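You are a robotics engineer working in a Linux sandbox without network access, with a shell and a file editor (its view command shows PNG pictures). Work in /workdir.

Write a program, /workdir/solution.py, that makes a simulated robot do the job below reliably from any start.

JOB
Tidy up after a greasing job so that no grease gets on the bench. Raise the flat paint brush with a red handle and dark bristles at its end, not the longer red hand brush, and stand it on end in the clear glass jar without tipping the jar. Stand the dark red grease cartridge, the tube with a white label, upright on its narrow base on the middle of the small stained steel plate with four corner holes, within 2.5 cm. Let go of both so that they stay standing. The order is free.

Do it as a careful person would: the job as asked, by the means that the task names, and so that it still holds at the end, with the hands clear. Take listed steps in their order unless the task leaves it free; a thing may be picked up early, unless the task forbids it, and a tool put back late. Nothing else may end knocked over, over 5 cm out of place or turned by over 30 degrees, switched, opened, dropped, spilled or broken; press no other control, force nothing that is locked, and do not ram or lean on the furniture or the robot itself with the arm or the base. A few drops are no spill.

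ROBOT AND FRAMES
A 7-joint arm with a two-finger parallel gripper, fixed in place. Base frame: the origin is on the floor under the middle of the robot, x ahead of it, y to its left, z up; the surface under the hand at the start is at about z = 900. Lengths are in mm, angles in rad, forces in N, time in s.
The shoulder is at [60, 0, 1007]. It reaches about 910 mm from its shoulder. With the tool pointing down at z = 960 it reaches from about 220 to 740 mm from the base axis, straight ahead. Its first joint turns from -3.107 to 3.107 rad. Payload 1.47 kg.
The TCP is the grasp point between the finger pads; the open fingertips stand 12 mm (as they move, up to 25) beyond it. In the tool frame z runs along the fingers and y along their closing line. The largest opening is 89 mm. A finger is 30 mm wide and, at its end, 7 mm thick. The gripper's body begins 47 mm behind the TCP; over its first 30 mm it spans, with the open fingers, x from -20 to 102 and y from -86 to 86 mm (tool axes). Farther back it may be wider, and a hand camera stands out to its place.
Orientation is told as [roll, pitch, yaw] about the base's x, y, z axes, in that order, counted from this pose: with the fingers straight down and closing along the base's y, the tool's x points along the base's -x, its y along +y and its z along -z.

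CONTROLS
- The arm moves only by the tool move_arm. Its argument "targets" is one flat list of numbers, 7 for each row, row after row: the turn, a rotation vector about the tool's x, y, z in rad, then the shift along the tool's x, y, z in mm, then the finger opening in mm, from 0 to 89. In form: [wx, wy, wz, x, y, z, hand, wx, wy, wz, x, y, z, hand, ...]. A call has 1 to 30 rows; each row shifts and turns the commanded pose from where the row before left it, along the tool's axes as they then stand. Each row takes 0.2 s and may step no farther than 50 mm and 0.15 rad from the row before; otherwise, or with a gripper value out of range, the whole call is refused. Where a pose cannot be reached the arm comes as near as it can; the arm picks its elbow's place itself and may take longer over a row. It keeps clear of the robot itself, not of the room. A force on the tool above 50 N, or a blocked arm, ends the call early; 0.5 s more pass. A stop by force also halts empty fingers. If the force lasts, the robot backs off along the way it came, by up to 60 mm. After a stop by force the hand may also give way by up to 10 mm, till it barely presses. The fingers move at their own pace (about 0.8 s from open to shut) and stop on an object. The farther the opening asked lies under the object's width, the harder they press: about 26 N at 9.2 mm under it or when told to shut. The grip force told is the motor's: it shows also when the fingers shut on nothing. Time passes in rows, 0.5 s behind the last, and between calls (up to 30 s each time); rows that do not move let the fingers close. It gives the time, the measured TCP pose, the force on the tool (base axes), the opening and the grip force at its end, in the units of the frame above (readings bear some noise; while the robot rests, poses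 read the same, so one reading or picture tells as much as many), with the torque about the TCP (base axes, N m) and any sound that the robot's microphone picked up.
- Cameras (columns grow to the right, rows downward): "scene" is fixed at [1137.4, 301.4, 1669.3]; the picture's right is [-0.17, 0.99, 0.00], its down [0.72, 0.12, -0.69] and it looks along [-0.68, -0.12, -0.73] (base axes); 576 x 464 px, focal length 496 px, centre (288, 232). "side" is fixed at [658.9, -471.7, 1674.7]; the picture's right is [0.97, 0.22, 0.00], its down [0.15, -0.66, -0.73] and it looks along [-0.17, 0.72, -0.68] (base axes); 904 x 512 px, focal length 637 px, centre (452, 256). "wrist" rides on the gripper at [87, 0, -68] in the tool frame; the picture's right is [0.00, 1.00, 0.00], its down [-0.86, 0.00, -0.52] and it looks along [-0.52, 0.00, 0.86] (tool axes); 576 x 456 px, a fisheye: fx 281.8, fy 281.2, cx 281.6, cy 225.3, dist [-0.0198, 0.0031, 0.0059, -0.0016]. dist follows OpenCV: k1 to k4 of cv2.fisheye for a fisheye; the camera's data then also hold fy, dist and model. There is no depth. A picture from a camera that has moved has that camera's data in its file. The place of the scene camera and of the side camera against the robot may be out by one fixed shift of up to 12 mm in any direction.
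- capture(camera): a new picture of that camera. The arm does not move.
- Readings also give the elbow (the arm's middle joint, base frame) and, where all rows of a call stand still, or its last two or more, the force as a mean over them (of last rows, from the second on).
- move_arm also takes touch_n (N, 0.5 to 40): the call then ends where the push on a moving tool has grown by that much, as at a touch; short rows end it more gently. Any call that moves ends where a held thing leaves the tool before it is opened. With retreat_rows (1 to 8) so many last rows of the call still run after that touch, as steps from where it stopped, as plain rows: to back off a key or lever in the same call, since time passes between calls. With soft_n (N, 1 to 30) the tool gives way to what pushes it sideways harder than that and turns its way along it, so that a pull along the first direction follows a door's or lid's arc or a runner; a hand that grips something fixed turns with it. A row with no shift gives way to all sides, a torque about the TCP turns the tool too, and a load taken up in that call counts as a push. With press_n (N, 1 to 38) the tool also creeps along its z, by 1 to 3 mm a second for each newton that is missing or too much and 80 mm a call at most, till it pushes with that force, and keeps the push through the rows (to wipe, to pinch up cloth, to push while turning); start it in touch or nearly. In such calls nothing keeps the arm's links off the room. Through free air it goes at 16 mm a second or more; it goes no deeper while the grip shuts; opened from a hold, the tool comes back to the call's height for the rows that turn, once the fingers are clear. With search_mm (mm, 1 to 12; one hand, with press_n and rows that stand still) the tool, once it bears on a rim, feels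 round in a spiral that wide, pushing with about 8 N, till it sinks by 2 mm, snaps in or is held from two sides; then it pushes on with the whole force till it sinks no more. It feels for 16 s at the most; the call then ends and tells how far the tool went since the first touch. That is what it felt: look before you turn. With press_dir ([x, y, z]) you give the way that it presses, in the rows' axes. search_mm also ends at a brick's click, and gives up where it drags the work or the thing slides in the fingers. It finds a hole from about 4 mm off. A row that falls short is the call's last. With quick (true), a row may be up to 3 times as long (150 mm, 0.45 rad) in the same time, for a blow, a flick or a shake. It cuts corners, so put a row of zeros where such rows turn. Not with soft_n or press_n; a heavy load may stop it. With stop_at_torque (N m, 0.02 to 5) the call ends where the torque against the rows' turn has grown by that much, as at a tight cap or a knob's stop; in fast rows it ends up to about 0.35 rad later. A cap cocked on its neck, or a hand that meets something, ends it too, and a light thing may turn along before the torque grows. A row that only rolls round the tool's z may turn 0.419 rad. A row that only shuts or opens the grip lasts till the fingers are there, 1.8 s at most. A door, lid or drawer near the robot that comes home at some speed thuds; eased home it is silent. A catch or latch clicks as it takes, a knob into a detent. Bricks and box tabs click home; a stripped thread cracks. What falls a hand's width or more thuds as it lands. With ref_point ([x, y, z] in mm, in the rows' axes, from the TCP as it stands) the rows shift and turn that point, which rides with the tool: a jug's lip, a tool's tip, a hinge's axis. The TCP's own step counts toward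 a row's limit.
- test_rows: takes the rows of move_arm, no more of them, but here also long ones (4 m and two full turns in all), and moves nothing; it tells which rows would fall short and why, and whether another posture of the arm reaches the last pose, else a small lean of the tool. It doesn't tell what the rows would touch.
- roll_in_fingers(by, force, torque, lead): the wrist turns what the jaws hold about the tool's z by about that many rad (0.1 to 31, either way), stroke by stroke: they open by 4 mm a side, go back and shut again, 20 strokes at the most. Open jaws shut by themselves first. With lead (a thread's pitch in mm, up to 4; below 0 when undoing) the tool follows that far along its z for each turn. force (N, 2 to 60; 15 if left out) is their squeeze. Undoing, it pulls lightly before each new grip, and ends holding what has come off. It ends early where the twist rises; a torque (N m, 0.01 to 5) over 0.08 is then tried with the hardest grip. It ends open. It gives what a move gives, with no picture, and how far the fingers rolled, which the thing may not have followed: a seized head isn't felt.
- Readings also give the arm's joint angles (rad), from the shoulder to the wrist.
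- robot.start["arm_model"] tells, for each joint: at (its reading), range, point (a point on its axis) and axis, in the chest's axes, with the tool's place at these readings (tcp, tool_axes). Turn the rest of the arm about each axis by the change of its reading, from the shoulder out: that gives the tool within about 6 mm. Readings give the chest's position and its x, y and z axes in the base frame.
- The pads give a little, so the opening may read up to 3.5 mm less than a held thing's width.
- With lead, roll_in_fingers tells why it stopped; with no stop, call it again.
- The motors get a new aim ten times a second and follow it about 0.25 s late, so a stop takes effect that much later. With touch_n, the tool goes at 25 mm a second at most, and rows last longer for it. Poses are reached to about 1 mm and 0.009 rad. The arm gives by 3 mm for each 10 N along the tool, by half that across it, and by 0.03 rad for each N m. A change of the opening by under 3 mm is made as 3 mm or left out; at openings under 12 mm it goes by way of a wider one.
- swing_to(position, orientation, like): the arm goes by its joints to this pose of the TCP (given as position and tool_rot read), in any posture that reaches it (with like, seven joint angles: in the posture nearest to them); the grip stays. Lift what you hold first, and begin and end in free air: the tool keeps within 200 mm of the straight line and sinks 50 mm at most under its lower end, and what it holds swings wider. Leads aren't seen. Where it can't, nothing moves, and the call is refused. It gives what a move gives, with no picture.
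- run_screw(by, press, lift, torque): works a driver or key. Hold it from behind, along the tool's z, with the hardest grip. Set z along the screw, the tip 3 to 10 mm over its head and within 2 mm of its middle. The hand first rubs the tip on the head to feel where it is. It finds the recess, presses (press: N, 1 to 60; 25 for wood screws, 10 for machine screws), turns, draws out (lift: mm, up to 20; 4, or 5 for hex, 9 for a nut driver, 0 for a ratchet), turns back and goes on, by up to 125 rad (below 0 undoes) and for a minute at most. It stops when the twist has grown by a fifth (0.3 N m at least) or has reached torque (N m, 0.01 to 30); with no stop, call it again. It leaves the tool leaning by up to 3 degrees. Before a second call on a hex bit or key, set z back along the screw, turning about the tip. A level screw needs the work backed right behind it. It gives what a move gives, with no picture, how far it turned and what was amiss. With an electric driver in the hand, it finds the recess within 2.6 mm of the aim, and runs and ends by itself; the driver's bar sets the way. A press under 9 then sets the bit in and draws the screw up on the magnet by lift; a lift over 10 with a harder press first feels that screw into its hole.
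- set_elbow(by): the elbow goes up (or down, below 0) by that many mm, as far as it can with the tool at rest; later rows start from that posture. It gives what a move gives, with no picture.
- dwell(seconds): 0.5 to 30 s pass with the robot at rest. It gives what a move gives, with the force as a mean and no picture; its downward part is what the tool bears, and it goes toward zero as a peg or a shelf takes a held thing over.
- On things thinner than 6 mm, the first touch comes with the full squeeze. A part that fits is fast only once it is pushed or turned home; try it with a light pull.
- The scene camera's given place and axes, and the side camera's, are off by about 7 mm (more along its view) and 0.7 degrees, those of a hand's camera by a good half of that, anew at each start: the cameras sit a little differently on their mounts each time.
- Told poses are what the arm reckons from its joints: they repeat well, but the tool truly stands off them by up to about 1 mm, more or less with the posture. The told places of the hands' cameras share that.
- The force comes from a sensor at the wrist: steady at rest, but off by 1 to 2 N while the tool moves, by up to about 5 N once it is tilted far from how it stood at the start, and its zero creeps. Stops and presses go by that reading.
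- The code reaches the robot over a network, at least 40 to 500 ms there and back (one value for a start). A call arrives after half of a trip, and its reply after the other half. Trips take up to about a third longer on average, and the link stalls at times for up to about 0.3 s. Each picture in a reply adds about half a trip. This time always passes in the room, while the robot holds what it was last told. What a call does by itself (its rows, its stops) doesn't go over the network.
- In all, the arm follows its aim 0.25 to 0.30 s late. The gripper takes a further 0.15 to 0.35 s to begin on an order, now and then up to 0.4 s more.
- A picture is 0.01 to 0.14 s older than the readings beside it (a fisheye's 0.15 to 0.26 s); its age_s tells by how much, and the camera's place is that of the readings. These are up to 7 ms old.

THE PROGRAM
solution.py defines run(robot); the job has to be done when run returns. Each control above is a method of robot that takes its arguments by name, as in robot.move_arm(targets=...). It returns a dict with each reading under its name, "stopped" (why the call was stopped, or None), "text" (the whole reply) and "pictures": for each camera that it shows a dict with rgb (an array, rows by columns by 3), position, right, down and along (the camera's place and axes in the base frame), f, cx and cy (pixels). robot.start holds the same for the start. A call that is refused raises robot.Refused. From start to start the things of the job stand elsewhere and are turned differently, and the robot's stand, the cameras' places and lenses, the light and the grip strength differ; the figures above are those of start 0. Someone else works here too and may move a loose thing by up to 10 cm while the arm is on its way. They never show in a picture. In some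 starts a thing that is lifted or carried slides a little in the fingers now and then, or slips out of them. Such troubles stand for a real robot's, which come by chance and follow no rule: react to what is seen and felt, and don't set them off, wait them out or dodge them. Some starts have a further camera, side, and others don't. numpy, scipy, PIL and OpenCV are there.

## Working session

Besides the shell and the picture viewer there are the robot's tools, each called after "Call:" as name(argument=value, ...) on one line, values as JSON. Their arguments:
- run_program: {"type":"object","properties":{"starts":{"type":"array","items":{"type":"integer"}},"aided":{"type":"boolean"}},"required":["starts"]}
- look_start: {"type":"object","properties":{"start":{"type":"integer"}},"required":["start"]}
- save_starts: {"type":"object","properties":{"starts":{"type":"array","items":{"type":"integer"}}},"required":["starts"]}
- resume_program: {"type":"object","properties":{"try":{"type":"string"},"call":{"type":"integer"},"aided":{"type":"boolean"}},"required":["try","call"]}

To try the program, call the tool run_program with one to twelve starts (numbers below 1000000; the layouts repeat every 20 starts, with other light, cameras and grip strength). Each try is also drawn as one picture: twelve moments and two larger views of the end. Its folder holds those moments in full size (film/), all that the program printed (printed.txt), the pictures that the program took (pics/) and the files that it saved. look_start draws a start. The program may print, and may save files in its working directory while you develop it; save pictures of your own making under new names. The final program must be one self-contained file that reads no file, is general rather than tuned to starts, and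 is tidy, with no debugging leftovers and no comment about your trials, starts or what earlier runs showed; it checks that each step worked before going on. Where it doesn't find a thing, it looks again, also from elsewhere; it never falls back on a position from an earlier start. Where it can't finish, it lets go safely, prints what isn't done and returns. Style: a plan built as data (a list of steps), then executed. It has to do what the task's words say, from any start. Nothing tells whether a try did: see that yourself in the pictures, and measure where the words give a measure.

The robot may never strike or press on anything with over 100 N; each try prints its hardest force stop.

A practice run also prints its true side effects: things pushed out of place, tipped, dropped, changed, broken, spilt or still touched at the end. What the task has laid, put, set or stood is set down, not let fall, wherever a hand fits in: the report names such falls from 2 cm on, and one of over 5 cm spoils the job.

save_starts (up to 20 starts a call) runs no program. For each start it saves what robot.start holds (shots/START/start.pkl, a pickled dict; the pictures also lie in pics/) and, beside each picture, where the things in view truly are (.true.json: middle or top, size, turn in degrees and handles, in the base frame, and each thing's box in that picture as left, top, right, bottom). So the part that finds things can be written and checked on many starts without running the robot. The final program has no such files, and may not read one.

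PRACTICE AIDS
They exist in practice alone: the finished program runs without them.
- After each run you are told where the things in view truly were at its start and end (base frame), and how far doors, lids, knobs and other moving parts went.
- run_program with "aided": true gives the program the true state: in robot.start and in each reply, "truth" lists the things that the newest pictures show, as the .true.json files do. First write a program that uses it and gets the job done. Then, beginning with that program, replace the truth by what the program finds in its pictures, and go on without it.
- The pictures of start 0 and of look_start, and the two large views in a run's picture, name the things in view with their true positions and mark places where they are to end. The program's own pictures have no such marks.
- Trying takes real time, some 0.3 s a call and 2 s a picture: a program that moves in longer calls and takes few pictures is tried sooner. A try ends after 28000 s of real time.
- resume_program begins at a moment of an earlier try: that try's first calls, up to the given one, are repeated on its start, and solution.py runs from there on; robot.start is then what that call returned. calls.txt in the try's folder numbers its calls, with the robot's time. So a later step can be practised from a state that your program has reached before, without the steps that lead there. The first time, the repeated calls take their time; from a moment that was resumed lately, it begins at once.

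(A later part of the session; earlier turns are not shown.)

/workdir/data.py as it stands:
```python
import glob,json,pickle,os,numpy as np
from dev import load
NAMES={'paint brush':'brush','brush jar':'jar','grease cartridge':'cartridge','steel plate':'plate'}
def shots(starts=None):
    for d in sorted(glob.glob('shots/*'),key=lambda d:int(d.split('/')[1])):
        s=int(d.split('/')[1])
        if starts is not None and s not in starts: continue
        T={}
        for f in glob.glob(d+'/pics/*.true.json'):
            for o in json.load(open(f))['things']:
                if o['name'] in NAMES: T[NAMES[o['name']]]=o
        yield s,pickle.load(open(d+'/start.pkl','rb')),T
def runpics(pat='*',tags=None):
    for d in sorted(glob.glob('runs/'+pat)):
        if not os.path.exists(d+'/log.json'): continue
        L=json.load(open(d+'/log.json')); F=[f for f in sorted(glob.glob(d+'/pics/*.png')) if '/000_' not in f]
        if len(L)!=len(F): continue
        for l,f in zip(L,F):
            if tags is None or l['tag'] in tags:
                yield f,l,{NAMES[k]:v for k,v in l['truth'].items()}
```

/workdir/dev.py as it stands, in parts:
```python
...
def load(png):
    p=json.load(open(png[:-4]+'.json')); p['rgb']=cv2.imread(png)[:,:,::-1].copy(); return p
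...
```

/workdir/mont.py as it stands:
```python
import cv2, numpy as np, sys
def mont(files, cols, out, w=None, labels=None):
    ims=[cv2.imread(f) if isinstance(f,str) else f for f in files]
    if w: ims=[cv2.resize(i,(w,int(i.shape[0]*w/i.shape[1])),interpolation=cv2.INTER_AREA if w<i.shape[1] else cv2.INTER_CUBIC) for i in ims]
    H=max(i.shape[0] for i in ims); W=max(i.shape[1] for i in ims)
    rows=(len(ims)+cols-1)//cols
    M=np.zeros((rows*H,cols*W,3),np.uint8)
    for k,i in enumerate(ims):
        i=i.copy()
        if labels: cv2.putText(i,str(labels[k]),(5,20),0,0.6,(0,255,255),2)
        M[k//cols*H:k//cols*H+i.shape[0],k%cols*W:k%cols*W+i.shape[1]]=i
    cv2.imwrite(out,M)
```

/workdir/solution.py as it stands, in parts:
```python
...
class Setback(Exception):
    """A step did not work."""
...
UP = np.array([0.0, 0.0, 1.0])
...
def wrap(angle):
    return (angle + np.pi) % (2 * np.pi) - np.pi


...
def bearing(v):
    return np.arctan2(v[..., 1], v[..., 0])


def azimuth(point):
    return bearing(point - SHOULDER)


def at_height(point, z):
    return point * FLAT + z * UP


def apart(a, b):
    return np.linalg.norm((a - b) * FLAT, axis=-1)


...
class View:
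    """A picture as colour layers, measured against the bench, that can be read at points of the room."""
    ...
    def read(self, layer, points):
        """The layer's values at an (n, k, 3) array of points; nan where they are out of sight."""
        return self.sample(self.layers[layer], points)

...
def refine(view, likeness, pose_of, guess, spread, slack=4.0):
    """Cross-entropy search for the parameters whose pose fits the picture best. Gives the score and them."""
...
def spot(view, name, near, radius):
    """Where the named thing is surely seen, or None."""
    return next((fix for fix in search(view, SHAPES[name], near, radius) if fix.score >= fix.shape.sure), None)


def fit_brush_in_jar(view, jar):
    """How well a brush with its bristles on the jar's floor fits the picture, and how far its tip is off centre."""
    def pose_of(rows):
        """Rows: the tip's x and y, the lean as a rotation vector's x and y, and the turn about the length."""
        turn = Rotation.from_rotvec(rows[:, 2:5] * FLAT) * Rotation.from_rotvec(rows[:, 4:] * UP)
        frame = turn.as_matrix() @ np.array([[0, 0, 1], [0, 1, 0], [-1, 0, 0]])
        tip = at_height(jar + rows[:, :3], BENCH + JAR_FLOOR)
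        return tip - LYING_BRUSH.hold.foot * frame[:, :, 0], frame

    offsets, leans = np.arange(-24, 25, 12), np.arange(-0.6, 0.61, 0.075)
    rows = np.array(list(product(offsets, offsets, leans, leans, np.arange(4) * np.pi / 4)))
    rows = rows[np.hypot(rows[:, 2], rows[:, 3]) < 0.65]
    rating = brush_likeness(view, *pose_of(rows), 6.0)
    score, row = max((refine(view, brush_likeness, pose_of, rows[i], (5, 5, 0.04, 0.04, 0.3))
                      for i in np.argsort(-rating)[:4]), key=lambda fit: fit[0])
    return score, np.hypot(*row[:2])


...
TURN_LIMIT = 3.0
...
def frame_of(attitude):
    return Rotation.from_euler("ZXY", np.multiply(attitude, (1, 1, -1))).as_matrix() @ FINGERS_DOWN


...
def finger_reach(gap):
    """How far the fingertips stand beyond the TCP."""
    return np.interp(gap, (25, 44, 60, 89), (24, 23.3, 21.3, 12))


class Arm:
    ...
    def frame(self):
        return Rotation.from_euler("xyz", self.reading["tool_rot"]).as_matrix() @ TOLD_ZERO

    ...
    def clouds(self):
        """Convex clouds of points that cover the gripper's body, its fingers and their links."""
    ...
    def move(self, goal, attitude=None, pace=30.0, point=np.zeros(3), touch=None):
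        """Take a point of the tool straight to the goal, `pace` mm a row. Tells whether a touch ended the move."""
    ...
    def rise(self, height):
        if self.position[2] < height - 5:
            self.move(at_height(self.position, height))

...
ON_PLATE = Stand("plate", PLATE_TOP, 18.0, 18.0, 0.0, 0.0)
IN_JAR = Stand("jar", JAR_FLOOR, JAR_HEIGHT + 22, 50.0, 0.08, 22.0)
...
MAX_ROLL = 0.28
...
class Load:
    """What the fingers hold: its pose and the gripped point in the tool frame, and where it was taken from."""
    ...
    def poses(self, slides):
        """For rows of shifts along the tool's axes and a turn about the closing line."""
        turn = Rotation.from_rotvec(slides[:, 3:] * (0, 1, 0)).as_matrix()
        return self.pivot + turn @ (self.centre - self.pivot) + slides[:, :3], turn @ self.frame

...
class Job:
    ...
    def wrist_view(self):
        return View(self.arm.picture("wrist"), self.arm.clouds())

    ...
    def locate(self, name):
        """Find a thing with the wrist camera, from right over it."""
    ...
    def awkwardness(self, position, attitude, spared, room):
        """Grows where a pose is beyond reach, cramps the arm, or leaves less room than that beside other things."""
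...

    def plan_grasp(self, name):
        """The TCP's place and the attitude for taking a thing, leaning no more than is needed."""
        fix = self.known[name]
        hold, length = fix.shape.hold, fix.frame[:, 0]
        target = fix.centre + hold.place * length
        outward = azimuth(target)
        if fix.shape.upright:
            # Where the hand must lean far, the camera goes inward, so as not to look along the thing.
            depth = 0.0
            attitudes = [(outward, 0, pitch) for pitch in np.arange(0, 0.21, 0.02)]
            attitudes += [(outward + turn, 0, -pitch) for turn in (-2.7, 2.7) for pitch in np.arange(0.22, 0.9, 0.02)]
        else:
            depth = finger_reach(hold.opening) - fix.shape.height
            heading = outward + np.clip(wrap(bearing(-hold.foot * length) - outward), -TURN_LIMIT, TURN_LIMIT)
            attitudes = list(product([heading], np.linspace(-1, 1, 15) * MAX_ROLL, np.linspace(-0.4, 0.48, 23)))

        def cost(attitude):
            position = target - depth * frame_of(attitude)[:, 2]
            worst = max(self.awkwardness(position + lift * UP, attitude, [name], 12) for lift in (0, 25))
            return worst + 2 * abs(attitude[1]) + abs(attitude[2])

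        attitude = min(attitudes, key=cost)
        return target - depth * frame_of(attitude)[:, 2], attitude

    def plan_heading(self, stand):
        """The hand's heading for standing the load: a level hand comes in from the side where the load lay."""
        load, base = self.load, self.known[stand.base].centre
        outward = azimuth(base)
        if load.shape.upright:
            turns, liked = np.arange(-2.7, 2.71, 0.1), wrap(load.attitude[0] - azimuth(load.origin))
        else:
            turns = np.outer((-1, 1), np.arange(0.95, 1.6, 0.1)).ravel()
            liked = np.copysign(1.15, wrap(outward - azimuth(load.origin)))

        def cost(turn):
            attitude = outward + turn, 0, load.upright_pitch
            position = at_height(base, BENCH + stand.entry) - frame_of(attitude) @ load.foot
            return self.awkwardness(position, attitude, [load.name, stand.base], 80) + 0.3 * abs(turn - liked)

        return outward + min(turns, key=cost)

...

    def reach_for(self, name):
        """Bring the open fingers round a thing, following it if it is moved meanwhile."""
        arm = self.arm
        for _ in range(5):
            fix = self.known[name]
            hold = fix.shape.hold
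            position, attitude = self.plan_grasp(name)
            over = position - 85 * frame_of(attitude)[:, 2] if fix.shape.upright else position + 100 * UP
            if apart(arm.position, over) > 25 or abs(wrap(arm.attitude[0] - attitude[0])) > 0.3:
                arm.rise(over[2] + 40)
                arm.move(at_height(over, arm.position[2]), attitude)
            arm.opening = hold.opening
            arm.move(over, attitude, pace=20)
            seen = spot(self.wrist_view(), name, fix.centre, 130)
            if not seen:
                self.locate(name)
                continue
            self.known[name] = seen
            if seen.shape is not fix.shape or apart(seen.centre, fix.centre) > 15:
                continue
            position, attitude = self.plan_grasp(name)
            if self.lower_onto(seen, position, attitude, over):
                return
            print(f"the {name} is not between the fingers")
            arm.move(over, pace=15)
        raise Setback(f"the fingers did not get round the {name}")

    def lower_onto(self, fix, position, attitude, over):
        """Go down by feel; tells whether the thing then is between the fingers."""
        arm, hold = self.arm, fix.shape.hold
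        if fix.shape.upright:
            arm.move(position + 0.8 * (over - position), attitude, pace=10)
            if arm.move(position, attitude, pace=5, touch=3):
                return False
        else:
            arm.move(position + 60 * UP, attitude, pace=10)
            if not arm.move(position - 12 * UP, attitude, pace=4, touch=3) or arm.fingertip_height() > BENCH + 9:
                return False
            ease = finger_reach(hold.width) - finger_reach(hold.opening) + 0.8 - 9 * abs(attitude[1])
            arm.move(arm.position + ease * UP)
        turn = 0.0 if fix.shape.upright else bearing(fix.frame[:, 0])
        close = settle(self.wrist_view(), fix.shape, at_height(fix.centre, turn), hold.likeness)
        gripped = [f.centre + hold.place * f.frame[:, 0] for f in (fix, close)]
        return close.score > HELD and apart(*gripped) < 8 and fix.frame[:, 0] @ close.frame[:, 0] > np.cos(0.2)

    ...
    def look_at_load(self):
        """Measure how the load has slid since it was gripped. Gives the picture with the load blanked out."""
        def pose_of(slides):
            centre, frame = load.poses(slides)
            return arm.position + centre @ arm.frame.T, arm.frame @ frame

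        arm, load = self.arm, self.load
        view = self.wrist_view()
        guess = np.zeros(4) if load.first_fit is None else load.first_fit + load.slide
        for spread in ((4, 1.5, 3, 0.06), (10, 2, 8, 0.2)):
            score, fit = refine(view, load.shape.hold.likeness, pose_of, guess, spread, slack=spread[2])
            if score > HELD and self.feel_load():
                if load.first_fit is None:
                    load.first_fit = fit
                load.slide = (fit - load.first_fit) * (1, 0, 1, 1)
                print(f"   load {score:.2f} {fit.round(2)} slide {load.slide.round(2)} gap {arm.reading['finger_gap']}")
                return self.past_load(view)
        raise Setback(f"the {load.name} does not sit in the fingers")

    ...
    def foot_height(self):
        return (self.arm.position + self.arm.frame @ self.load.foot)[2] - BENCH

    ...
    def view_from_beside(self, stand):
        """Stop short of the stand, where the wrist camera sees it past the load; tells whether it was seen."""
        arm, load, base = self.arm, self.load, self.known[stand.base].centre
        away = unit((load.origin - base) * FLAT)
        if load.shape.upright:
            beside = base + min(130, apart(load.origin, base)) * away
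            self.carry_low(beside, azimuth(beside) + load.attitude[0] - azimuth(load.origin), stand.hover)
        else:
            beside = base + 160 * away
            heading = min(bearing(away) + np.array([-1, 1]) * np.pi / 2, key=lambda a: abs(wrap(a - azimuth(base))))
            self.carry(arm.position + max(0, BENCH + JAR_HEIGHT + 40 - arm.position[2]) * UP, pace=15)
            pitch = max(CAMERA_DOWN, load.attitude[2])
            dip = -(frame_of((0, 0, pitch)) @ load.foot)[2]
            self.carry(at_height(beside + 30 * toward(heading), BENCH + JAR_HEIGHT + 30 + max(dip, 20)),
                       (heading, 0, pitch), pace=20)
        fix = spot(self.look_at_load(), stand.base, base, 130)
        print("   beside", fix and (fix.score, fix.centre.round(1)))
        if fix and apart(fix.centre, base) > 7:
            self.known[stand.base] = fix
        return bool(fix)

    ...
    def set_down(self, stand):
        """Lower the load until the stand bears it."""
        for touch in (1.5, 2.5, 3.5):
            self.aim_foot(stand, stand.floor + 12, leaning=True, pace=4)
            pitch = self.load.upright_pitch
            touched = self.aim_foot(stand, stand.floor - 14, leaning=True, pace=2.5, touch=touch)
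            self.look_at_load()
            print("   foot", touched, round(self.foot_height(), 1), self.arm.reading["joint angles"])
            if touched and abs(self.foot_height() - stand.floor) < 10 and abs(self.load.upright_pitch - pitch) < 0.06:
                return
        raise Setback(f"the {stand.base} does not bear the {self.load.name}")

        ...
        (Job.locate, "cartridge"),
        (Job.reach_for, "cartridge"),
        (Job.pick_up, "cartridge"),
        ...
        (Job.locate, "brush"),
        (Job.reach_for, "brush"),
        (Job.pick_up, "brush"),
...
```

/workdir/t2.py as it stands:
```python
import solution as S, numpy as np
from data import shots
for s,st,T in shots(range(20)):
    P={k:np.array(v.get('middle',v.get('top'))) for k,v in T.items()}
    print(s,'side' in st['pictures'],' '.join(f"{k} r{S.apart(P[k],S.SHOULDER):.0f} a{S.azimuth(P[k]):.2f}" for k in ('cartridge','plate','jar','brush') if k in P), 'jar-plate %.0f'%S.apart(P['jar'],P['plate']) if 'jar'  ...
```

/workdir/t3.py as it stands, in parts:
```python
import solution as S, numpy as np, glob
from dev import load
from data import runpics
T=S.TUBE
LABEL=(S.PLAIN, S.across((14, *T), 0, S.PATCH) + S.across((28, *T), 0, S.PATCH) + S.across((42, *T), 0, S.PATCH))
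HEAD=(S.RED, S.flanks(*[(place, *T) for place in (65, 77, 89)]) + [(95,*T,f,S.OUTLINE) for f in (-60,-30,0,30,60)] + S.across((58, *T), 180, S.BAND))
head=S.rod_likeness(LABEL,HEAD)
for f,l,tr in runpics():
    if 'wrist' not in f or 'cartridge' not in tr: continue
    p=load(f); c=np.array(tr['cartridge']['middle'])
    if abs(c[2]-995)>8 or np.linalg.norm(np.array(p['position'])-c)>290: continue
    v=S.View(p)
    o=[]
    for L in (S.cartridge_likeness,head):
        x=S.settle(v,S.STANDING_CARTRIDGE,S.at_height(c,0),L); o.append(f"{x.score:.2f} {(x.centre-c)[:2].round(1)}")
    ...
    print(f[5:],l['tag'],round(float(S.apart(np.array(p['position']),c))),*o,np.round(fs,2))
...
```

```bash
cd /workdir && sed -i "s/v.get('middle',v.get('top'))/v['centre']/" t2.py && sed -i "s/\['middle'\]/['centre']/" t3.py && python3 t2.py && python3 t3.py
```

```text
0 True cartridge r600 a0.84 plate r467 a0.87 jar r547 a0.44 brush r679 a0.02 jar-plate 232
1 True cartridge r504 a1.18 plate r482 a0.94 jar r527 a0.41 brush r634 a0.18 jar-plate 265
2 True cartridge r442 a1.14 plate r557 a1.21 jar r430 a0.43 brush r605 a0.18 jar-plate 394
3 True cartridge r570 a1.24 plate r469 a0.85 jar r587 a0.51 brush r640 a0.07 jar-plate 213
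4 True cartridge r559 a1.49 plate r446 a1.12 jar r474 a0.48 brush r581 a0.07 jar-plate 289
5 True cartridge r641 a1.20 plate r457 a0.87 jar r557 a0.55 brush r646 a0.07 jar-plate 187
6 True cartridge r480 a1.19 plate r373 a0.79 jar r554 a0.17 brush r655 a-0.08 jar-plate 333
7 True cartridge r541 a1.00 plate r443 a0.76 jar r477 a0.39 brush r681 a-0.02 jar-plate 174
8 True cartridge r772 a1.41 plate r536 a1.14 jar r511 a0.64 brush r586 a0.29 jar-plate 262
9 True cartridge r564 a1.45 plate r496 a1.08 jar r563 a0.48 brush r676 a0.11 jar-plate 320
10 True cartridge r584 a1.34 plate r485 a0.95 jar r561 a0.58 brush r608 a0.08 jar-plate 205
11 True cartridge r709 a1.35 plate r562 a1.19 jar r494 a0.48 brush r620 a0.25 jar-plate 374
12 True cartridge r524 a0.99 plate r493 a0.67 jar r632 a0.32 brush r593 a0.05 jar-plate 238
13 True cartridge r464 a1.21 plate r430 a0.87 jar r544 a0.64 brush r524 a0.19 jar-plate 160
14 True cartridge r573 a1.53 plate r497 a0.87 jar r470 a0.46 brush r626 a0.11 jar-plate 196
15 True cartridge r467 a1.48 plate r392 a0.87 jar r424 a0.28 brush r638 a0.06 jar-plate 240
16 True cartridge r567 a0.86 plate r416 a0.78 jar r594 a0.37 brush r629 a0.08 jar-plate 271
17 True cartridge r429 a1.13 plate r451 a0.77 jar r473 a0.48 brush r553 a0.16 jar-plate 135
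18 True cartridge r477 a1.35 plate r423 a1.01 jar r494 a0.60 brush r661 a0.13 jar-plate 202
19 True cartridge r570 a1.26 plate r451 a0.83 jar r419 a0.50 brush r485 a0.15 jar-plate 149
005_start0/pics/084_wrist.png over cart 82 0.65 [1.3 0.1] 0.92 [ 1.5 -0.4] [0.46 0.52 0.31 0.34]
005_start0/pics/086_wrist.png at cart 85 0.65 [ 1.6 -1.1] 0.80 [4.  0.4] [0.43 0.43 0.3  0.28]
005_start0/pics/089_wrist.png gripped cart 85 0.63 [ 1.2 -0.3] 0.78 [3.7 0.4] [0.43 0.44 0.28 0.23]
005_start0/pics/096_wrist.png on plate 85 0.79 [ 0.  -2.3] 0.78 [ 0.3 -2.6] [0.43 0.5  0.37 0.41]
005_start0/pics/099_wrist.png end 83 0.73 [-1.8 -1.3] 1.00 [-1.8 -1.5] [0.49 0.35 0.33 0.25]
005_start1/pics/047_wrist.png over cart 86 0.69 [-3.6  3.4] 0.95 [-3.5  3.5] [0.33 0.45 0.45 0.2 ]
005_start1/pics/049_wrist.png at cart 86 0.69 [-3.4  2.8] 0.78 [-2.2  5.3] [0.41 0.48 0.21 0.27]
005_start1/pics/051_wrist.png gripped cart 86 0.69 [-2.7  3.7] 0.79 [-2.1  4.2] [0.39 0.54 0.19 0.33]
005_start1/pics/059_wrist.png on plate 86 0.78 [-3.   2.5] 0.78 [-3.2  0.8] [0.45 0.54 0.47 0.39]
005_start1/pics/062_wrist.png end 85 0.75 [-2.7  2.8] 1.00 [-3.3  2.2] [0.53 0.53 0.45 0.25]
005_start6/pics/055_wrist.png over cart 86 0.60 [-0.   1.9] 0.87 [0.5 1.9] [0.33 0.43 0.47 0.31]
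005_start6/pics/058_wrist.png at cart 87 0.63 [0.3 1.7] 0.71 [1.1 3.1] [0.35 0.51 0.3  0.32]
005_start6/pics/060_wrist.png gripped cart 86 0.60 [1.2 0.9] 0.73 [2.4 2.3] [0.42 0.5  0.27 0.32]
005_start6/pics/068_wrist.png on plate 87 0.73 [-0.7 -0.6] 0.80 [ 0.  -1.6] [0.44 0.43 0.49 0.39]
005_start6/pics/071_wrist.png end 85 0.73 [-1.2  0.2] 1.00 [-1.6 -0.1] [0.48 0.56 0.47 0.26]
005_start8/pics/067_wrist.png over cart 28 0.65 [ 1.6 10. ] 0.92 [0.7 5.1] [0.17 0.26 0.17 0.17]
005_start8/pics/070_wrist.png at cart 29 0.62 [1.1 8.5] 0.87 [0.8 8.1] [0.55 0.33 0.35 0.07]
005_start8/pics/072_wrist.png gripped cart 29 0.61 [1.7 8.8] 0.86 [1.7 9.1] [0.44 0.27 0.84 0.07]
005_start8/pics/080_wrist.png on plate 29 0.58 [4. 9.] 0.82 [2.3 4.7] [0.42 0.52 0.47 0.07]
006_start0/pics/048_wrist.png over cart 84 0.65 [ 1.4 -0.4] 0.96 [ 1.9 -0.7] [0.52 0.46 0.51 0.28]
006_start0/pics/051_wrist.png at cart 84 0.65 [ 1.1 -1.2] 0.78 [3.4 0.4] [0.42 0.41 0.28 0.3 ]
006_start0/pics/053_wrist.png gripped cart 84 0.62 [1.5 0.1] 0.77 [3.1 0.6] [0.43 0.42 0.28 0.23]
006_start0/pics/060_wrist.png on plate 83 0.74 [-0.2 -2.3] 0.74 [ 1.4 -2.9] [0.42 0.48 0.28 0.4 ]
006_start0/pics/064_wrist.png end 84 0.72 [-1.3 -1.5] 1.00 [-1.6 -2. ] [0.43 0.33 0.42 0.47]
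006_start2/pics/048_wrist.png over cart 87 0.64 [0.5 2.8] 0.90 [0.5 2.8] [0.51 0.52 0.38 0.3 ]
006_start2/pics/050_wrist.png at cart 86 0.63 [0.4 1.3] 0.73 [1.2 3.5] [0.34 0.49 0.1  0.33]
006_start2/pics/052_wrist.png gripped cart 86 0.61 [1.5 1.5] 0.72 [2.  3.2] [0.32 0.5  0.1  0.32]
006_start2/pics/059_wrist.png on plate 87 0.74 [ 0.6 -0.3] 0.80 [0.9 0.3] [0.32 0.37 0.76 0.36]
006_start2/pics/063_wrist.png end 74 0.56 [0.2 0.2] 0.97 [-0.2 -0.2] [0.56 0.37 0.9  0.27]
006_start3/pics/069_wrist.png over cart 86 0.77 [-0.9 -1.8] 1.00 [-1. -2.] [0.37 0.45 1.   0.72]
006_start3/pics/072_wrist.png at cart 86 0.77 [-1.  -1.7] 0.81 [-1.  -2.1] [0.33 0.57 0.46 0.38]
006_start3/pics/074_wrist.png gripped cart 86 0.75 [-0.6 -2. ] 0.79 [-0.3 -1.2] [0.33 0.56 0.36 0.38]
006_start3/pics/082_wrist.png on plate 87 0.67 [-2.3 -3.2] 0.67 [-2.9 -3.4] [0.45 0.49 0.53 0.41]
006_start3/pics/085_wrist.png end 85 0.72 [-0.9 -1.9] 1.00 [-1.8 -2.5] [0.46 0.37 0.42 0.29]
006_start4/pics/048_wrist.png over cart 87 0.73 [-1.2 -0.2] 1.00 [-1.1 -0.9] [0.36 0.51 0.47 0.08]
006_start4/pics/050_wrist.png at cart 87 0.72 [-0.7 -0.8] 0.79 [-0.5  0.5] [0.45 0.56 0.27 0.32]
006_start4/pics/053_wrist.png gripped cart 87 0.71 [-0.7 -0.7] 0.79 [-0.4  0.3] [0.77 0.57 0.28 0.32]
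006_start4/pics/060_wrist.png on plate 88 0.68 [-1.6 -1.6] 0.74 [-2.1 -4. ] [0.43 0.52 0.36 0.39]
006_start4/pics/064_wrist.png end 87 0.70 [-2.1 -0.7] 0.99 [-2.7 -1.9] [0.52 0.44 0.3  0.46]
006_start5/pics/054_wrist.png over cart 73 0.63 [-0.7 -0.7] 1.00 [-0.8 -1.7] [0.81 0.38 0.95 0.08]
006_start5/pics/056_wrist.png at cart 73 0.74 [-1.  -1.6] 0.86 [-0.2 -2.1] [0.32 0.54 0.51 0.41]
006_start5/pics/059_wrist.png gripped cart 73 0.64 [-0.9 -2.7] 0.76 [-1.6 -2.6] [0.74 0.49 0.76 0.4 ]
006_start5/pics/066_wrist.png on plate 73 0.67 [-2.5 -2.6] 0.83 [-5.6 -4.2] [0.32 0.44 0.43 0.42]
006_start7/pics/050_wrist.png over cart 87 0.64 [-0.9  2.9] 0.95 [-0.5  3.1] [0.4  0.45 0.37 0.23]
006_start7/pics/052_wrist.png at cart 87 0.65 [-1.3  2.4] 0.78 [0.5 4. ] [0.37 0.45 0.33 0.28]
006_start7/pics/054_wrist.png gripped cart 87 0.64 [-0.3  2.1] 0.80 [0.7 3.1] [0.37 0.42 0.31 0.33]
0.8800007700920105 [298.09267915 598.22189229 995.        ]
0.8880206942558289 [299.24901857 599.33340213 995.        ]
0.9167518019676208 [299.42194086 598.86929943 995.        ]
```

```bash
cd /workdir && cp solution.py old_v1.py && python3 - <<'E'
s=open('solution.py').read()
a=s.index('    def plan_grasp(self, name):'); b=s.index('    def plan_heading(self, stand):')
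s=s[:a]+'''    def plan_grasp(self, name, stand):
        """The TCP's place and the attitude for taking a thing, leaning no more than is needed."""
        fix = self.known[name]
        hold, length = fix.shape.hold, fix.frame[:, 0]
        target = fix.centre + hold.place * length
        outward = azimuth(target)
        places = [target, target + 25 * UP]
        if fix.shape.upright:
            # The lean has to serve at the stand too. For a large one the camera goes inward, so as not to look
            # along the thing.
            depth = 0.0
            places.append(at_height(self.known[stand.base].centre, target[2] + 25))
            attitudes = [(outward, 0, pitch) for pitch in np.arange(0, 0.09, 0.02)]
            attitudes += [(outward + turn, 0, -pitch) for turn in (-2.7, 2.7) for pitch in np.arange(0.1, 0.9, 0.02)]
        else:
            depth = finger_reach(hold.opening) - fix.shape.height
            heading = outward + np.clip(wrap(bearing(-hold.foot * length) - outward), -TURN_LIMIT, TURN_LIMIT)
            attitudes = list(product([heading], np.linspace(-1, 1, 15) * MAX_ROLL, np.linspace(-0.4, 0.48, 23)))

        def cost(attitude):
            turned = [np.add(attitude, (azimuth(place) - outward, 0, 0)) for place in places]
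            worst = max(self.awkwardness(place - depth * frame_of(there)[:, 2], there, [name], 12)
                        for place, there in zip(places, turned))
            return worst + 2 * abs(attitude[1]) + abs(attitude[2])

        attitude = min(attitudes, key=cost)
        return target - depth * frame_of(attitude)[:, 2], attitude

'''+s[b:]
a=s.index('    def reach_for(self, name):'); b=s.index('    def lower_onto(')
s=s[:a]+'''    def reach_for(self, name, stand):
        """Bring the open fingers round a thing, following it if it is moved meanwhile."""
        arm, confirmed = self.arm, False
        for _ in range(5):
            fix = self.known[name]
            position, attitude = self.plan_grasp(name, stand)
            over = position - 85 * frame_of(attitude)[:, 2] if fix.shape.upright else position + 100 * UP
            if apart(arm.position, over) > 25 or abs(wrap(arm.attitude[0] - attitude[0])) > 0.3:
                arm.rise(over[2] + 40)
                arm.move(at_height(over, arm.position[2]), attitude)
            arm.opening = fix.shape.hold.opening
            arm.move(over, attitude, pace=20)
            seen = spot(self.wrist_view(), name, fix.centre, 130)
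            if seen:
                self.known[name] = seen
            elif not confirmed:
                self.locate(name)
                confirmed = alike(self.known[name], fix)
                continue
            if not alike(self.known[name], fix):
                continue
            if self.lower_onto(self.known[name], *self.plan_grasp(name, stand), over):
                return
            print(f"the {name} is not between the fingers")
            confirmed = False
            arm.move(over, pace=15)
        raise Setback(f"the fingers did not get round the {name}")

'''+s[b:]
s=s.replace('''def fit_brush_in_jar(view, jar):''','''def alike(a, b):
    """Whether two fixes show a thing resting in the same place."""
    return a.shape is b.shape and apart(a.centre, b.centre) < 15


def fit_brush_in_jar(view, jar):''')
s=s.replace('(Job.reach_for, "cartridge"),','(Job.reach_for, "cartridge", ON_PLATE),').replace('(Job.reach_for, "brush"),','(Job.reach_for, "brush", IN_JAR),')
s=s.replace('''print(f"   load {score:.2f} {fit.round(2)} slide {load.slide.round(2)} gap {arm.reading['finger_gap']}")''','''print(f"   L{score:.2f} {load.slide[0]:.0f},{load.slide[2]:.0f},{load.slide[3]:.2f}", end="")''')
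s=s.replace('''print("   beside", fix and (fix.score, fix.centre.round(1)))''','''print("   beside", fix and round(fix.score, 2))''')
s=s.replace('''print("   foot", touched, round(self.foot_height(), 1), self.arm.reading["joint angles"])''','''print("   foot", touched, round(self.foot_height(), 1), "elbow", self.arm.reading["elbow"][2])''')
open('solution.py','w').write(s)
E
python3 -c "import solution"
```

```text
(no output)
```

Call:
run_program(starts=[65,67,49,50,51,52])

```text
start 65: the program ran to its end; ended at 145 s after 73 calls; force stops 0; side effects: none; picture: runs/011_start65/film.png
truly, at the start (base frame, mm): paint brush middle [704.0, 46.0, 908.0], turned 80.0 degrees; brush jar middle [534.0, 292.0, 945.0], turned -7.0 degrees; grease cartridge middle [295.0, 596.0, 995.0], turned 38.0 degrees; steel plate middle [356.0, 348.0, 902.0], turned 152.0 degrees
truly, at the end (base frame, mm): paint brush middle [530.0, 317.0, 1014.0], turned -81.0 degrees; brush jar middle [534.0, 293.0, 945.0], turned -7.0 degrees; grease cartridge middle [356.0, 352.0, 1000.0], turned 21.0 degrees; steel plate middle [356.0, 348.0, 902.0], turned 152.0 degrees; test key middle [770.0, 261.0, 930.0], slid to -0.0 (shut 0.0, open 2.0); hand brush middle [578.0, 451.0, 939.0], turned -45.0 degrees; fuse tester middle [792.0, 283.0, 916.0], turned -45.0 degrees; spare fuse middle [838.0, 195.0, 918.0], turned -45.0 degrees
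truly, parts that move: servo horn turns from -70 (shut) to 70 (open) degrees: 22 at the start, 22 to 22 on the way, 22 at the end; sweep key slides from 0 (shut) to 2 (open) mm: -0 at the start, -0 to -0 on the way, -0 at the end; servo dial turns from 0 (shut) to 120 (open) degrees: 0 at the start, 0 to 0 on the way, 0 at the end; servo tester switch slides from 0 (shut) to 10 (open) mm: 0 at the start, 0 to 0 on the way, 0 at the end; test key slides from 0 (shut) to 2 (open) mm: -0 at the start, -0 to -0 on the way, -0 at the end; flux remover bottle trigger turns from 0 (shut) to 20 (open) degrees: -0 at the start, -0 to -0 on the way, -0 at the end
the plate is at [356. 351. 905.] (match 0.85)
the cartridge is at [298. 593. 995.] (match 0.70)
the cartridge is at [300. 594. 995.] (match 0.75)
   L0.64 0,0,0.00   L0.65 0,-1,-0.00   beside 0.66
   L0.70 -1,0,0.01   L0.70 -1,1,0.01   foot True 4.4 elbow 1303.0
the cartridge stands 6 mm from the middle of the plate (0.86 0.70)
the jar is at [534. 293. 945.] (match 0.96)
the brush is at [705.  44. 908.] (match 0.89)
   L0.69 0,0,0.00   L0.74 -1,1,-0.00   beside 0.83
   L0.67 -1,0,-0.01   L0.67 -1,-0,-0.00   L0.69 -1,-1,-0.00   foot True 12.5 elbow 1273.0
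   in jar 0.91 8
the brush stands in the jar
the cartridge stands 5 mm from the middle of the plate (0.88 0.70)
   in jar 0.91 8
the brush stands in the jar
both stand as they should

start 67: the program ran to its end; ended at 143 s after 69 calls; force stops 0; side effects: none; picture: runs/011_start67/film.png
truly, at the start (base frame, mm): paint brush middle [741.0, -17.0, 908.0], turned 45.0 degrees; brush jar middle [501.0, 181.0, 945.0], turned 122.0 degrees; grease cartridge middle [351.0, 456.0, 995.0], turned 62.0 degrees; steel plate middle [380.0, 306.0, 902.0], turned 162.0 degrees; hand brush middle [578.0, 380.0, 939.0], turned -45.0 degrees
truly, at the end (base frame, mm): paint brush middle [503.0, 207.0, 1014.0], turned -90.0 degrees; brush jar middle [503.0, 182.0, 945.0], turned 124.0 degrees; grease cartridge middle [382.0, 308.0, 1000.0], turned 48.0 degrees; steel plate middle [380.0, 306.0, 902.0], turned 162.0 degrees
truly, parts that move: servo horn turns from -70 (shut) to 70 (open) degrees: 22 at the start, 22 to 22 on the way, 22 at the end; sweep key slides from 0 (shut) to 2 (open) mm: -0 at the start, -0 to -0 on the way, -0 at the end; servo dial turns from 0 (shut) to 120 (open) degrees: 0 at the start, 0 to 0 on the way, 0 at the end; test key slides from 0 (shut) to 2 (open) mm: -0 at the start, -0 to -0 on the way, -0 at the end; flux remover bottle trigger turns from 0 (shut) to 20 (open) degrees: -0 at the start, -0 to -0 on the way, -0 at the end
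the plate is at [382. 309. 905.] (match 0.80)
the cartridge is at [354. 454. 995.] (match 0.68)
   L0.66 0,0,0.00   L0.68 -0,-0,0.00   beside 0.69
   L0.71 -1,1,0.01   L0.70 -1,1,0.01   foot True 4.2 elbow 1304.0
the cartridge stands 2 mm from the middle of the plate (0.84 0.71)
the jar is at [502. 182. 945.] (match 0.97)
the brush is at [741. -18. 908.] (match 0.88)
   L0.63 0,0,0.00   L0.72 -0,1,-0.01   beside 0.66
   L0.69 -2,0,-0.02   L0.71 -1,0,-0.02   L0.72 -1,0,-0.02   foot True 5.0 elbow 1292.2
   in jar 0.9 11
the brush stands in the jar
the cartridge stands 3 mm from the middle of the plate (0.82 0.76)
   in jar 0.9 11
the brush stands in the jar
both stand as they should

start 49: the program ran to its end; ended at 140 s after 71 calls; force stops 0; side effects: none; picture: runs/011_start49/film.png
truly, at the start (base frame, mm): paint brush middle [732.0, 75.0, 908.0], turned -37.0 degrees; brush jar middle [559.0, 260.0, 945.0], turned 41.0 degrees; grease cartridge middle [130.0, 560.0, 995.0], turned 80.0 degrees; steel plate middle [293.0, 439.0, 902.0], turned -41.0 degrees
truly, at the end (base frame, mm): paint brush middle [562.0, 287.0, 1014.0], turned -87.0 degrees; brush jar middle [562.0, 262.0, 945.0], turned 46.0 degrees; grease cartridge middle [294.0, 436.0, 1000.0], turned 56.0 degrees; steel plate middle [293.0, 439.0, 902.0], turned -41.0 degrees; test key middle [735.0, 226.0, 930.0], slid to -0.0 (shut 0.0, open 2.0); hand brush middle [543.0, 416.0, 939.0], turned -45.0 degrees; fuse tester middle [757.0, 248.0, 916.0], turned -45.0 degrees; spare fuse middle [803.0, 159.0, 918.0], turned -45.0 degrees; spare fuse middle [834.0, 128.0, 918.0], turned -45.0 degrees; screwdriver middle [687.0, 336.0, 910.0], turned -100.0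 degrees; spare fuse middle [866.0, 96.0, 918.0], turned -45.0 degrees
truly, parts that move: servo horn turns from -70 (shut) to 70 (open) degrees: 22 at the start, 22 to 22 on the way, 22 at the end; sweep key slides from 0 (shut) to 2 (open) mm: -0 at the start, -0 to -0 on the way, -0 at the end; servo dial turns from 0 (shut) to 120 (open) degrees: 0 at the start, 0 to 0 on the way, 0 at the end; servo tester switch slides from 0 (shut) to 10 (open) mm: 0 at the start, 0 to 0 on the way, 0 at the end; output key slides from 0 (shut) to 2 (open) mm: -0 at the start, -0 to -0 on the way, -0 at the end; voltage dial turns from 0 (shut) to 120 (open) degrees: 0 at the start, 0 to 0 on the way, 0 at the end; test key slides from 0 (shut) to 2 (open) mm: -0 at the start, -0 to -0 on the way, -0 at the end; flux remover bottle trigger turns from 0 (shut) to 20 (open) degrees: -0 at the start, -0 to -0 on the way, -0 at the end
the plate is at [298. 438. 905.] (match 0.68)
the cartridge is at [130. 561. 995.] (match 0.84)
   L0.68 0,0,0.00   L0.65 9,9,-0.03   L0.67 9,10,-0.02   beside 0.91
   L0.68 8,11,-0.01   L0.69 8,11,-0.01   foot True 13.3 elbow 1299.0
the cartridge stands 4 mm from the middle of the plate (0.83 0.67)
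the jar is at [564. 261. 945.] (match 0.94)
the brush is at [733.  71. 908.] (match 0.76)
   L0.63 0,0,0.00   L0.63 -2,1,0.08   beside 0.93
   L0.65 -3,-2,0.13   L0.59 -3,-1,0.06   L0.62 -3,0,0.04   foot True 6.1 elbow 1273.2
   in jar 0.84 9
the brush stands in the jar
the cartridge stands 2 mm from the middle of the plate (0.85 0.65)
   in jar 0.84 9
the brush stands in the jar
both stand as they should

start 50: the program ran to its end; ended at 138 s after 67 calls; force stops 0; side effects: none; picture: runs/011_start50/film.png
truly, at the start (base frame, mm): paint brush middle [666.0, 47.0, 908.0], turned -113.0 degrees; brush jar middle [529.0, 307.0, 945.0], turned 42.0 degrees; grease cartridge middle [191.0, 569.0, 995.0], turned -11.0 degrees; steel plate middle [343.0, 394.0, 902.0], turned 118.0 degrees
truly, at the end (base frame, mm): paint brush middle [526.0, 335.0, 1014.0], turned -81.0 degrees; brush jar middle [530.0, 311.0, 945.0], turned 42.0 degrees; grease cartridge middle [338.0, 396.0, 1000.0], turned -33.0 degrees; steel plate middle [343.0, 394.0, 902.0], turned 118.0 degrees; hand brush middle [543.0, 416.0, 939.0], turned -45.0 degrees; test key middle [735.0, 226.0, 930.0], slid to -0.0 (shut 0.0, open 2.0); fuse tester middle [757.0, 248.0, 916.0], turned -45.0 degrees; spare fuse middle [803.0, 159.0, 918.0], turned -45.0 degrees; screwdriver middle [687.0, 336.0, 910.0], turned -100.0 degrees; spare fuse middle [834.0, 128.0, 918.0], turned -45.0 degrees
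truly, parts that move: servo horn turns from -70 (shut) to 70 (open) degrees: 22 at the start, 22 to 22 on the way, 22 at the end; sweep key slides from 0 (shut) to 2 (open) mm: -0 at the start, -0 to -0 on the way, -0 at the end; servo dial turns from 0 (shut) to 120 (open) degrees: 0 at the start, 0 to 0 on the way, 0 at the end; servo tester switch slides from 0 (shut) to 10 (open) mm: 0 at the start, 0 to 0 on the way, 0 at the end; output key slides from 0 (shut) to 2 (open) mm: -0 at the start, -0 to -0 on the way, -0 at the end; supply switch slides from 0 (shut) to 10 (open) mm: -0 at the start, -0 to -0 on the way, -0 at the end; voltage dial turns from 0 (shut) to 120 (open) degrees: 0 at the start, 0 to 0 on the way, 0 at the end; test key slides from 0 (shut) to 2 (open) mm: -0 at the start, -0 to -0 on the way, -0 at the end
the plate is at [341. 403. 905.] (match 0.75)
the cartridge is at [192. 572. 995.] (match 0.74)
   L0.66 0,0,0.00   L0.68 0,0,-0.00   beside 0.96
   L0.72 -1,0,0.00   L0.72 -1,1,0.01   foot True 4.2 elbow 1297.1
the cartridge stands 3 mm from the middle of the plate (0.88 0.60)
the jar is at [529. 312. 945.] (match 0.84)
the brush is at [670.  52. 908.] (match 0.88)
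   L0.71 0,0,0.00   L0.74 -1,0,-0.00   beside 0.86
   L0.69 3,1,0.06   L0.67 4,1,0.06   L0.70 4,1,0.06   foot True 12.8 elbow 1274.1
   in jar 0.86 13
the brush stands in the jar
the cartridge stands 4 mm from the middle of the plate (0.89 0.61)
   in jar 0.86 14
the brush stands in the jar
both stand as they should

start 51: the program ran to its end; ended at 152 s after 70 calls; force stops 0; side effects: none; picture: runs/011_start51/film.png
truly, at the start (base frame, mm): paint brush middle [660.0, 155.0, 908.0], turned -15.0 degrees; brush jar middle [498.0, 229.0, 945.0], turned -134.0 degrees; grease cartridge middle [212.0, 693.0, 995.0], turned -72.0 degrees; steel plate middle [267.0, 523.0, 902.0], turned -5.0 degrees
truly, at the end (base frame, mm): paint brush middle [498.0, 253.0, 1014.0], turned -87.0 degrees; brush jar middle [498.0, 230.0, 945.0], turned -134.0 degrees; grease cartridge middle [270.0, 521.0, 1000.0], turned -82.0 degrees; steel plate middle [267.0, 523.0, 902.0], turned -5.0 degrees
truly, parts that move: servo horn turns from -70 (shut) to 70 (open) degrees: 22 at the start, 22 to 22 on the way, 22 at the end; sweep key slides from 0 (shut) to 2 (open) mm: -0 at the start, -0 to -0 on the way, -0 at the end; servo dial turns from 0 (shut) to 120 (open) degrees: 0 at the start, 0 to 0 on the way, 0 at the end; servo tester switch slides from 0 (shut) to 10 (open) mm: 0 at the start, 0 to 0 on the way, 0 at the end; output key slides from 0 (shut) to 2 (open) mm: -0 at the start, -0 to -0 on the way, -0 at the end; supply switch slides from 0 (shut) to 10 (open) mm: -0 at the start, -0 to -0 on the way, -0 at the end; voltage dial turns from 0 (shut) to 120 (open) degrees: 0 at the start, 0 to 0 on the way, 0 at the end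; test key slides from 0 (shut) to 2 (open) mm: -0 at the start, -0 to -0 on the way, -0 at the end
the plate is at [269. 520. 905.] (match 0.80)
the cartridge is at [215. 689. 995.] (match 0.81)
   L0.72 0,0,0.00   L0.72 0,0,0.00   beside None
   L0.72 -1,1,0.01   L0.72 -0,1,0.00   foot True 4.9 elbow 1296.0
the cartridge stands 2 mm from the middle of the plate (0.89 0.71)
the jar is at [500. 226. 945.] (match 0.92)
the brush is at [656. 153. 908.] (match 0.89)
   L0.67 0,0,0.00   L0.70 0,2,0.10   beside 0.59
   L0.71 0,2,0.08   L0.71 -0,2,0.09   L0.72 -0,2,0.09   foot True 8.1 elbow 1284.0
   in jar 0.95 14
the brush stands in the jar
the cartridge stands 3 mm from the middle of the plate (0.88 0.72)
   in jar 0.95 13
the brush stands in the jar
both stand as they should

start 52: the program ran to its end; ended at 156 s after 68 calls; force stops 0; side effects: none; picture: runs/011_start52/film.png
truly, at the start (base frame, mm): paint brush middle [652.0, 28.0, 908.0], turned -39.0 degrees; brush jar middle [660.0, 199.0, 945.0], turned -114.0 degrees; grease cartridge middle [346.0, 439.0, 995.0], turned 59.0 degrees; steel plate middle [448.0, 306.0, 902.0], turned -129.0 degrees
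truly, at the end (base frame, mm): paint brush middle [662.0, 227.0, 1014.0], turned -95.0 degrees; brush jar middle [659.0, 202.0, 945.0], turned -113.0 degrees; grease cartridge middle [444.0, 309.0, 1000.0], turned 41.0 degrees; steel plate middle [448.0, 306.0, 902.0], turned -129.0 degrees; test key middle [805.0, 226.0, 930.0], slid to -0.0 (shut 0.0, open 2.0); spare fuse middle [873.0, 159.0, 918.0], turned -45.0 degrees; fuse tester middle [827.0, 247.0, 916.0], turned -45.0 degrees; spare fuse middle [905.0, 127.0, 918.0], turned -45.0 degrees; hand brush middle [614.0, 416.0, 939.0], turned -45.0 degrees
truly, parts that move: servo horn turns from -70 (shut) to 70 (open) degrees: 22 at the start, 22 to 22 on the way, 22 at the end; sweep key slides from 0 (shut) to 2 (open) mm: -0 at the start, -0 to -0 on the way, -0 at the end; servo dial turns from 0 (shut) to 120 (open) degrees: 0 at the start, 0 to 0 on the way, 0 at the end; servo tester switch slides from 0 (shut) to 10 (open) mm: 0 at the start, 0 to 0 on the way, 0 at the end; test key slides from 0 (shut) to 2 (open) mm: -0 at the start, -0 to -0 on the way, -0 at the end; flux remover bottle trigger turns from 0 (shut) to 20 (open) degrees: -0 at the start, -0 to -0 on the way, -0 at the end
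the plate is at [445. 311. 905.] (match 0.78)
the cartridge is at [342. 445. 995.] (match 0.86)
   L0.67 0,0,0.00   L0.68 1,-1,-0.01   beside 0.99
   L0.72 1,-1,-0.00   L0.71 2,-2,-0.01   foot True 7.5 elbow 1297.1
the cartridge stands 8 mm from the middle of the plate (0.87 0.61)
the jar is at [660. 202. 945.] (match 0.98)
the brush is at [652.  33. 908.] (match 0.74)
   L0.62 0,0,0.00   L0.65 -3,-1,0.15   beside 0.77
   L0.65 -4,-1,0.17   L0.59 -3,-1,0.16   L0.60 -3,-2,0.16   foot True 6.4 elbow 1243.0
   in jar 0.86 18
the brush stands in the jar
the cartridge stands 8 mm from the middle of the plate (0.86 0.61)
   in jar 0.86 18
the brush stands in the jar
both stand as they should
```

```bash
cd /workdir && ls runs/011_start49/pics/*.png | xargs -n1 basename | tr '\n' ' '; sed -n 1,32p runs/011_start49/calls.txt | tr '\n' ';'; python3 -c "
from mont import mont
import glob
F=sorted(glob.glob('runs/011_start49/pics/*wrist.png'))
print(F[4:10])
mont(F[4:10],3,'view/a.png',480,labels=[f[-13:] for f in F[4:10]])
"
```

```text
000_scene.png 000_side.png 000_wrist.png 004_wrist.png 006_wrist.png 010_wrist.png 014_wrist.png 016_wrist.png 021_wrist.png 025_wrist.png 032_wrist.png 036_wrist.png 042_wrist.png 045_wrist.png 047_wrist.png 051_wrist.png 057_wrist.png 059_wrist.png 064_wrist.png 067_wrist.png 070_wrist.png 071_scene.png 072_side.png 075_wrist.png 084_wrist.png 086_wrist.png 089_wrist.png 1 15.1 s swing_to;2 16.3 s move_arm;3 16.4 s capture;4 18.1 s move_arm;5 18.2 s capture;6 21.8 s move_arm;7 23.9 s move_arm;8 24.0 s capture;9 26.4 s move_arm;10 29.9 s move_arm;11 30.0 s capture;12 32.4 s move_arm;13 32.5 s capture;14 34.1 s move_arm;15 34.9 s move_arm;16 36.9 s move_arm;17 37.0 s capture;18 40.5 s move_arm;19 44.4 s move_arm;20 44.5 s capture;21 46.4 s move_arm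;22 53.0 s move_arm;23 55.7 s move_arm;24 56.5 s move_arm;25 56.6 s capture;26 58.6 s move_arm;27 59.9 s move_arm;28 60.0 s capture;29 61.6 s move_arm;30 63.5 s move_arm;31 64.6 s move_arm;32 66.8 s move_arm;['runs/011_start49/pics/014_wrist.png', 'runs/011_start49/pics/016_wrist.png', 'runs/011_start49/pics/021_wrist.png', 'runs/011_start49/pics/025_wrist.png', 'runs/011_start49/pics/032_wrist.png', 'runs/011_start49/pics/036_wrist.png']
```

View /workdir/view/a.png

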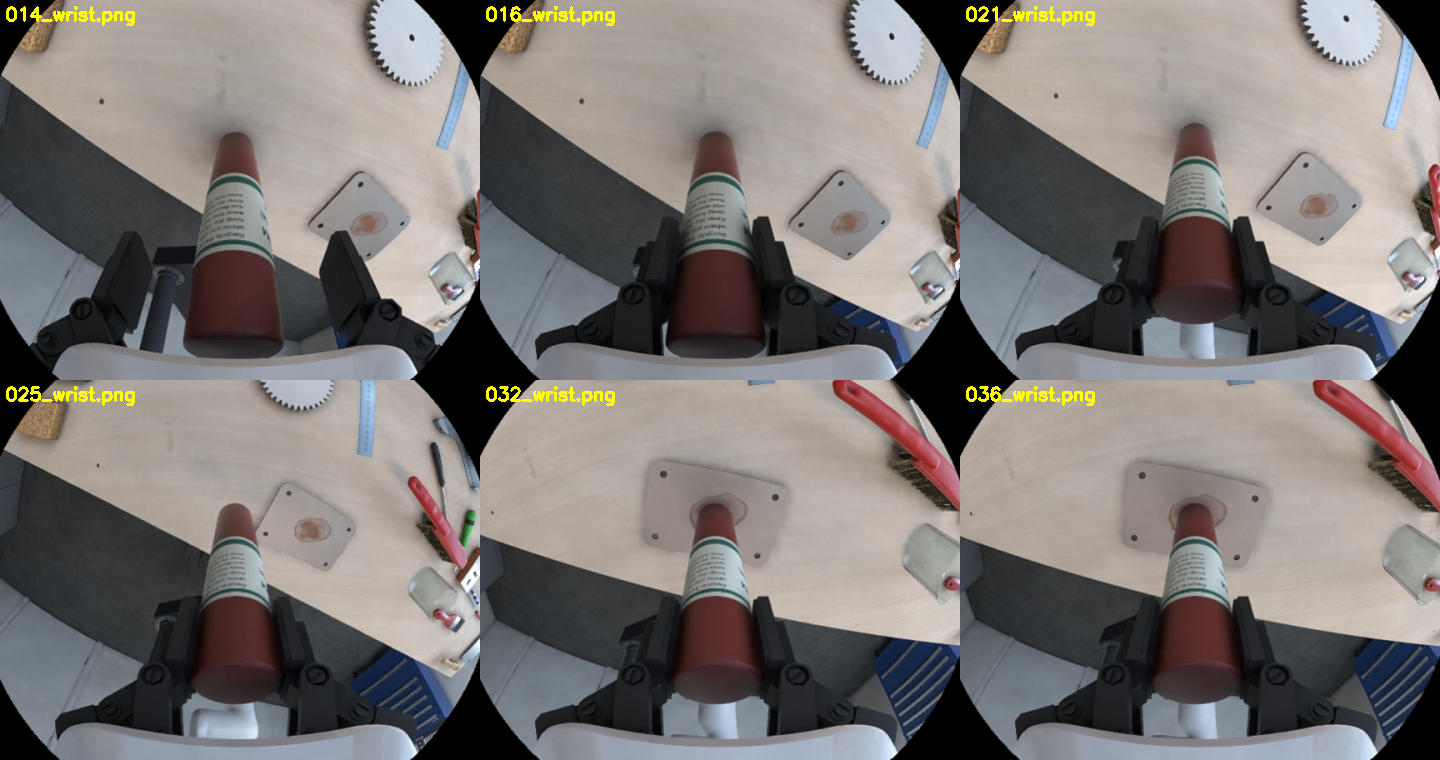

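```bash
cd /workdir && cat > t4.py <<'E'
import solution as S, numpy as np, json
from dev import load
p0=load('start0/pics/000_wrist.png')
from scipy.spatial.transform import Rotation
F0=Rotation.from_euler('xyz',[-0.002,0.002,0.002]).as_matrix()@S.TOLD_ZERO; P0=np.array([376.6,269.1,1204.6])
A0=np.array([p0['right'],p0['down'],p0['along']]).T
CR=F0.T@A0; CP=F0.T@(np.array(p0['position'])-P0)
def tool(p):
    A=np.array([p['right'],p['down'],p['along']]).T
    F=A@CR.T; return np.array(p['position'])-F@CP,F
class FakeArm(S.Arm):
    def __init__(s,p,gap):
        P,F=tool(p); s.reading={'position':P,'tool_rot':Rotation.from_matrix(F@S.TOLD_ZERO).as_euler('xyz'),'finger_gap':gap}
if __name__=='__main__':
    L=S.Load('c',S.STANDING_CARTRIDGE,np.array([0,0,60.]),np.column_stack([(0,0,-1),(0,1,0),np.cross((0,0,-1),(0,1,0))]).astype(float),np.zeros(3),None,None)
    for n in ('016','021','025','032'):
        p=load(f'runs/011_start49/pics/{n}_wrist.png'); arm=FakeArm(p,37); v=S.View(p,arm.clouds())
        def pose_of(sl):
            c,f=L.poses(sl); return arm.position+c@arm.frame.T, arm.frame@f
        for g,sp in (((0,0,0,0),(4,1.5,3,.06)),((0,0,0,0),(10,2,8,.2)),((0,0,0,0),(3,1.5,14,.06)),((0,0,19,0),(2,1.5,2,.03)),((9,0,10,0),(2,1.5,2,.03))):
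            s,f=S.refine(v,S.cartridge_likeness,pose_of,g,sp,slack=3 if sp[2]<4 else 6); print(n,g,sp,round(s,3),f.round(2))
E
python3 t4.py
```

```text
016 (0, 0, 0, 0) (4, 1.5, 3, 0.06) 0.677 [ 1.17  0.21 -4.82 -0.01]
016 (0, 0, 0, 0) (10, 2, 8, 0.2) 0.678 [ 0.99  0.36 -4.54 -0.01]
016 (0, 0, 0, 0) (3, 1.5, 14, 0.06) 0.679 [ 0.26  0.38 -3.36 -0.01]
016 (0, 0, 19, 0) (2, 1.5, 2, 0.03) 0.553 [-8.38  0.9  11.93  0.02]
016 (9, 0, 10, 0) (2, 1.5, 2, 0.03) 0.512 [ 5.73  0.43  9.2  -0.07]
021 (0, 0, 0, 0) (4, 1.5, 3, 0.06) 0.653 [ 9.14 -0.48  5.86 -0.03]
021 (0, 0, 0, 0) (10, 2, 8, 0.2) 0.655 [ 9.61 -0.51  5.66 -0.04]
021 (0, 0, 0, 0) (3, 1.5, 14, 0.06) 0.636 [ 1.400e-01 -2.500e-01  1.911e+01  1.000e-02]
021 (0, 0, 19, 0) (2, 1.5, 2, 0.03) 0.625 [ 8.700e-01 -3.200e-01  1.754e+01  1.000e-02]
021 (9, 0, 10, 0) (2, 1.5, 2, 0.03) 0.651 [ 8.71 -0.49  6.42 -0.03]
025 (0, 0, 0, 0) (4, 1.5, 3, 0.06) 0.666 [ 9.32 -0.28  5.54 -0.03]
025 (0, 0, 0, 0) (10, 2, 8, 0.2) 0.667 [ 9.31 -0.33  5.51 -0.03]
025 (0, 0, 0, 0) (3, 1.5, 14, 0.06) 0.665 [-1.270e+00  1.800e-01  2.099e+01  2.000e-02]
025 (0, 0, 19, 0) (2, 1.5, 2, 0.03) 0.658 [ 0.43  0.08 18.11  0.02]
025 (9, 0, 10, 0) (2, 1.5, 2, 0.03) 0.667 [ 8.69 -0.31  6.39 -0.02]
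032 (0, 0, 0, 0) (4, 1.5, 3, 0.06) 0.684 [ 8.77 -0.23  6.23 -0.02]
032 (0, 0, 0, 0) (10, 2, 8, 0.2) 0.685 [ 9.36 -0.19  5.36 -0.02]
032 (0, 0, 0, 0) (3, 1.5, 14, 0.06) 0.689 [ 7.51 -0.05  7.25 -0.01]
032 (0, 0, 19, 0) (2, 1.5, 2, 0.03) 0.66 [ 0.97  0.14 17.22  0.02]
032 (9, 0, 10, 0) (2, 1.5, 2, 0.03) 0.685 [ 8.43 -0.22  6.52 -0.02]
```

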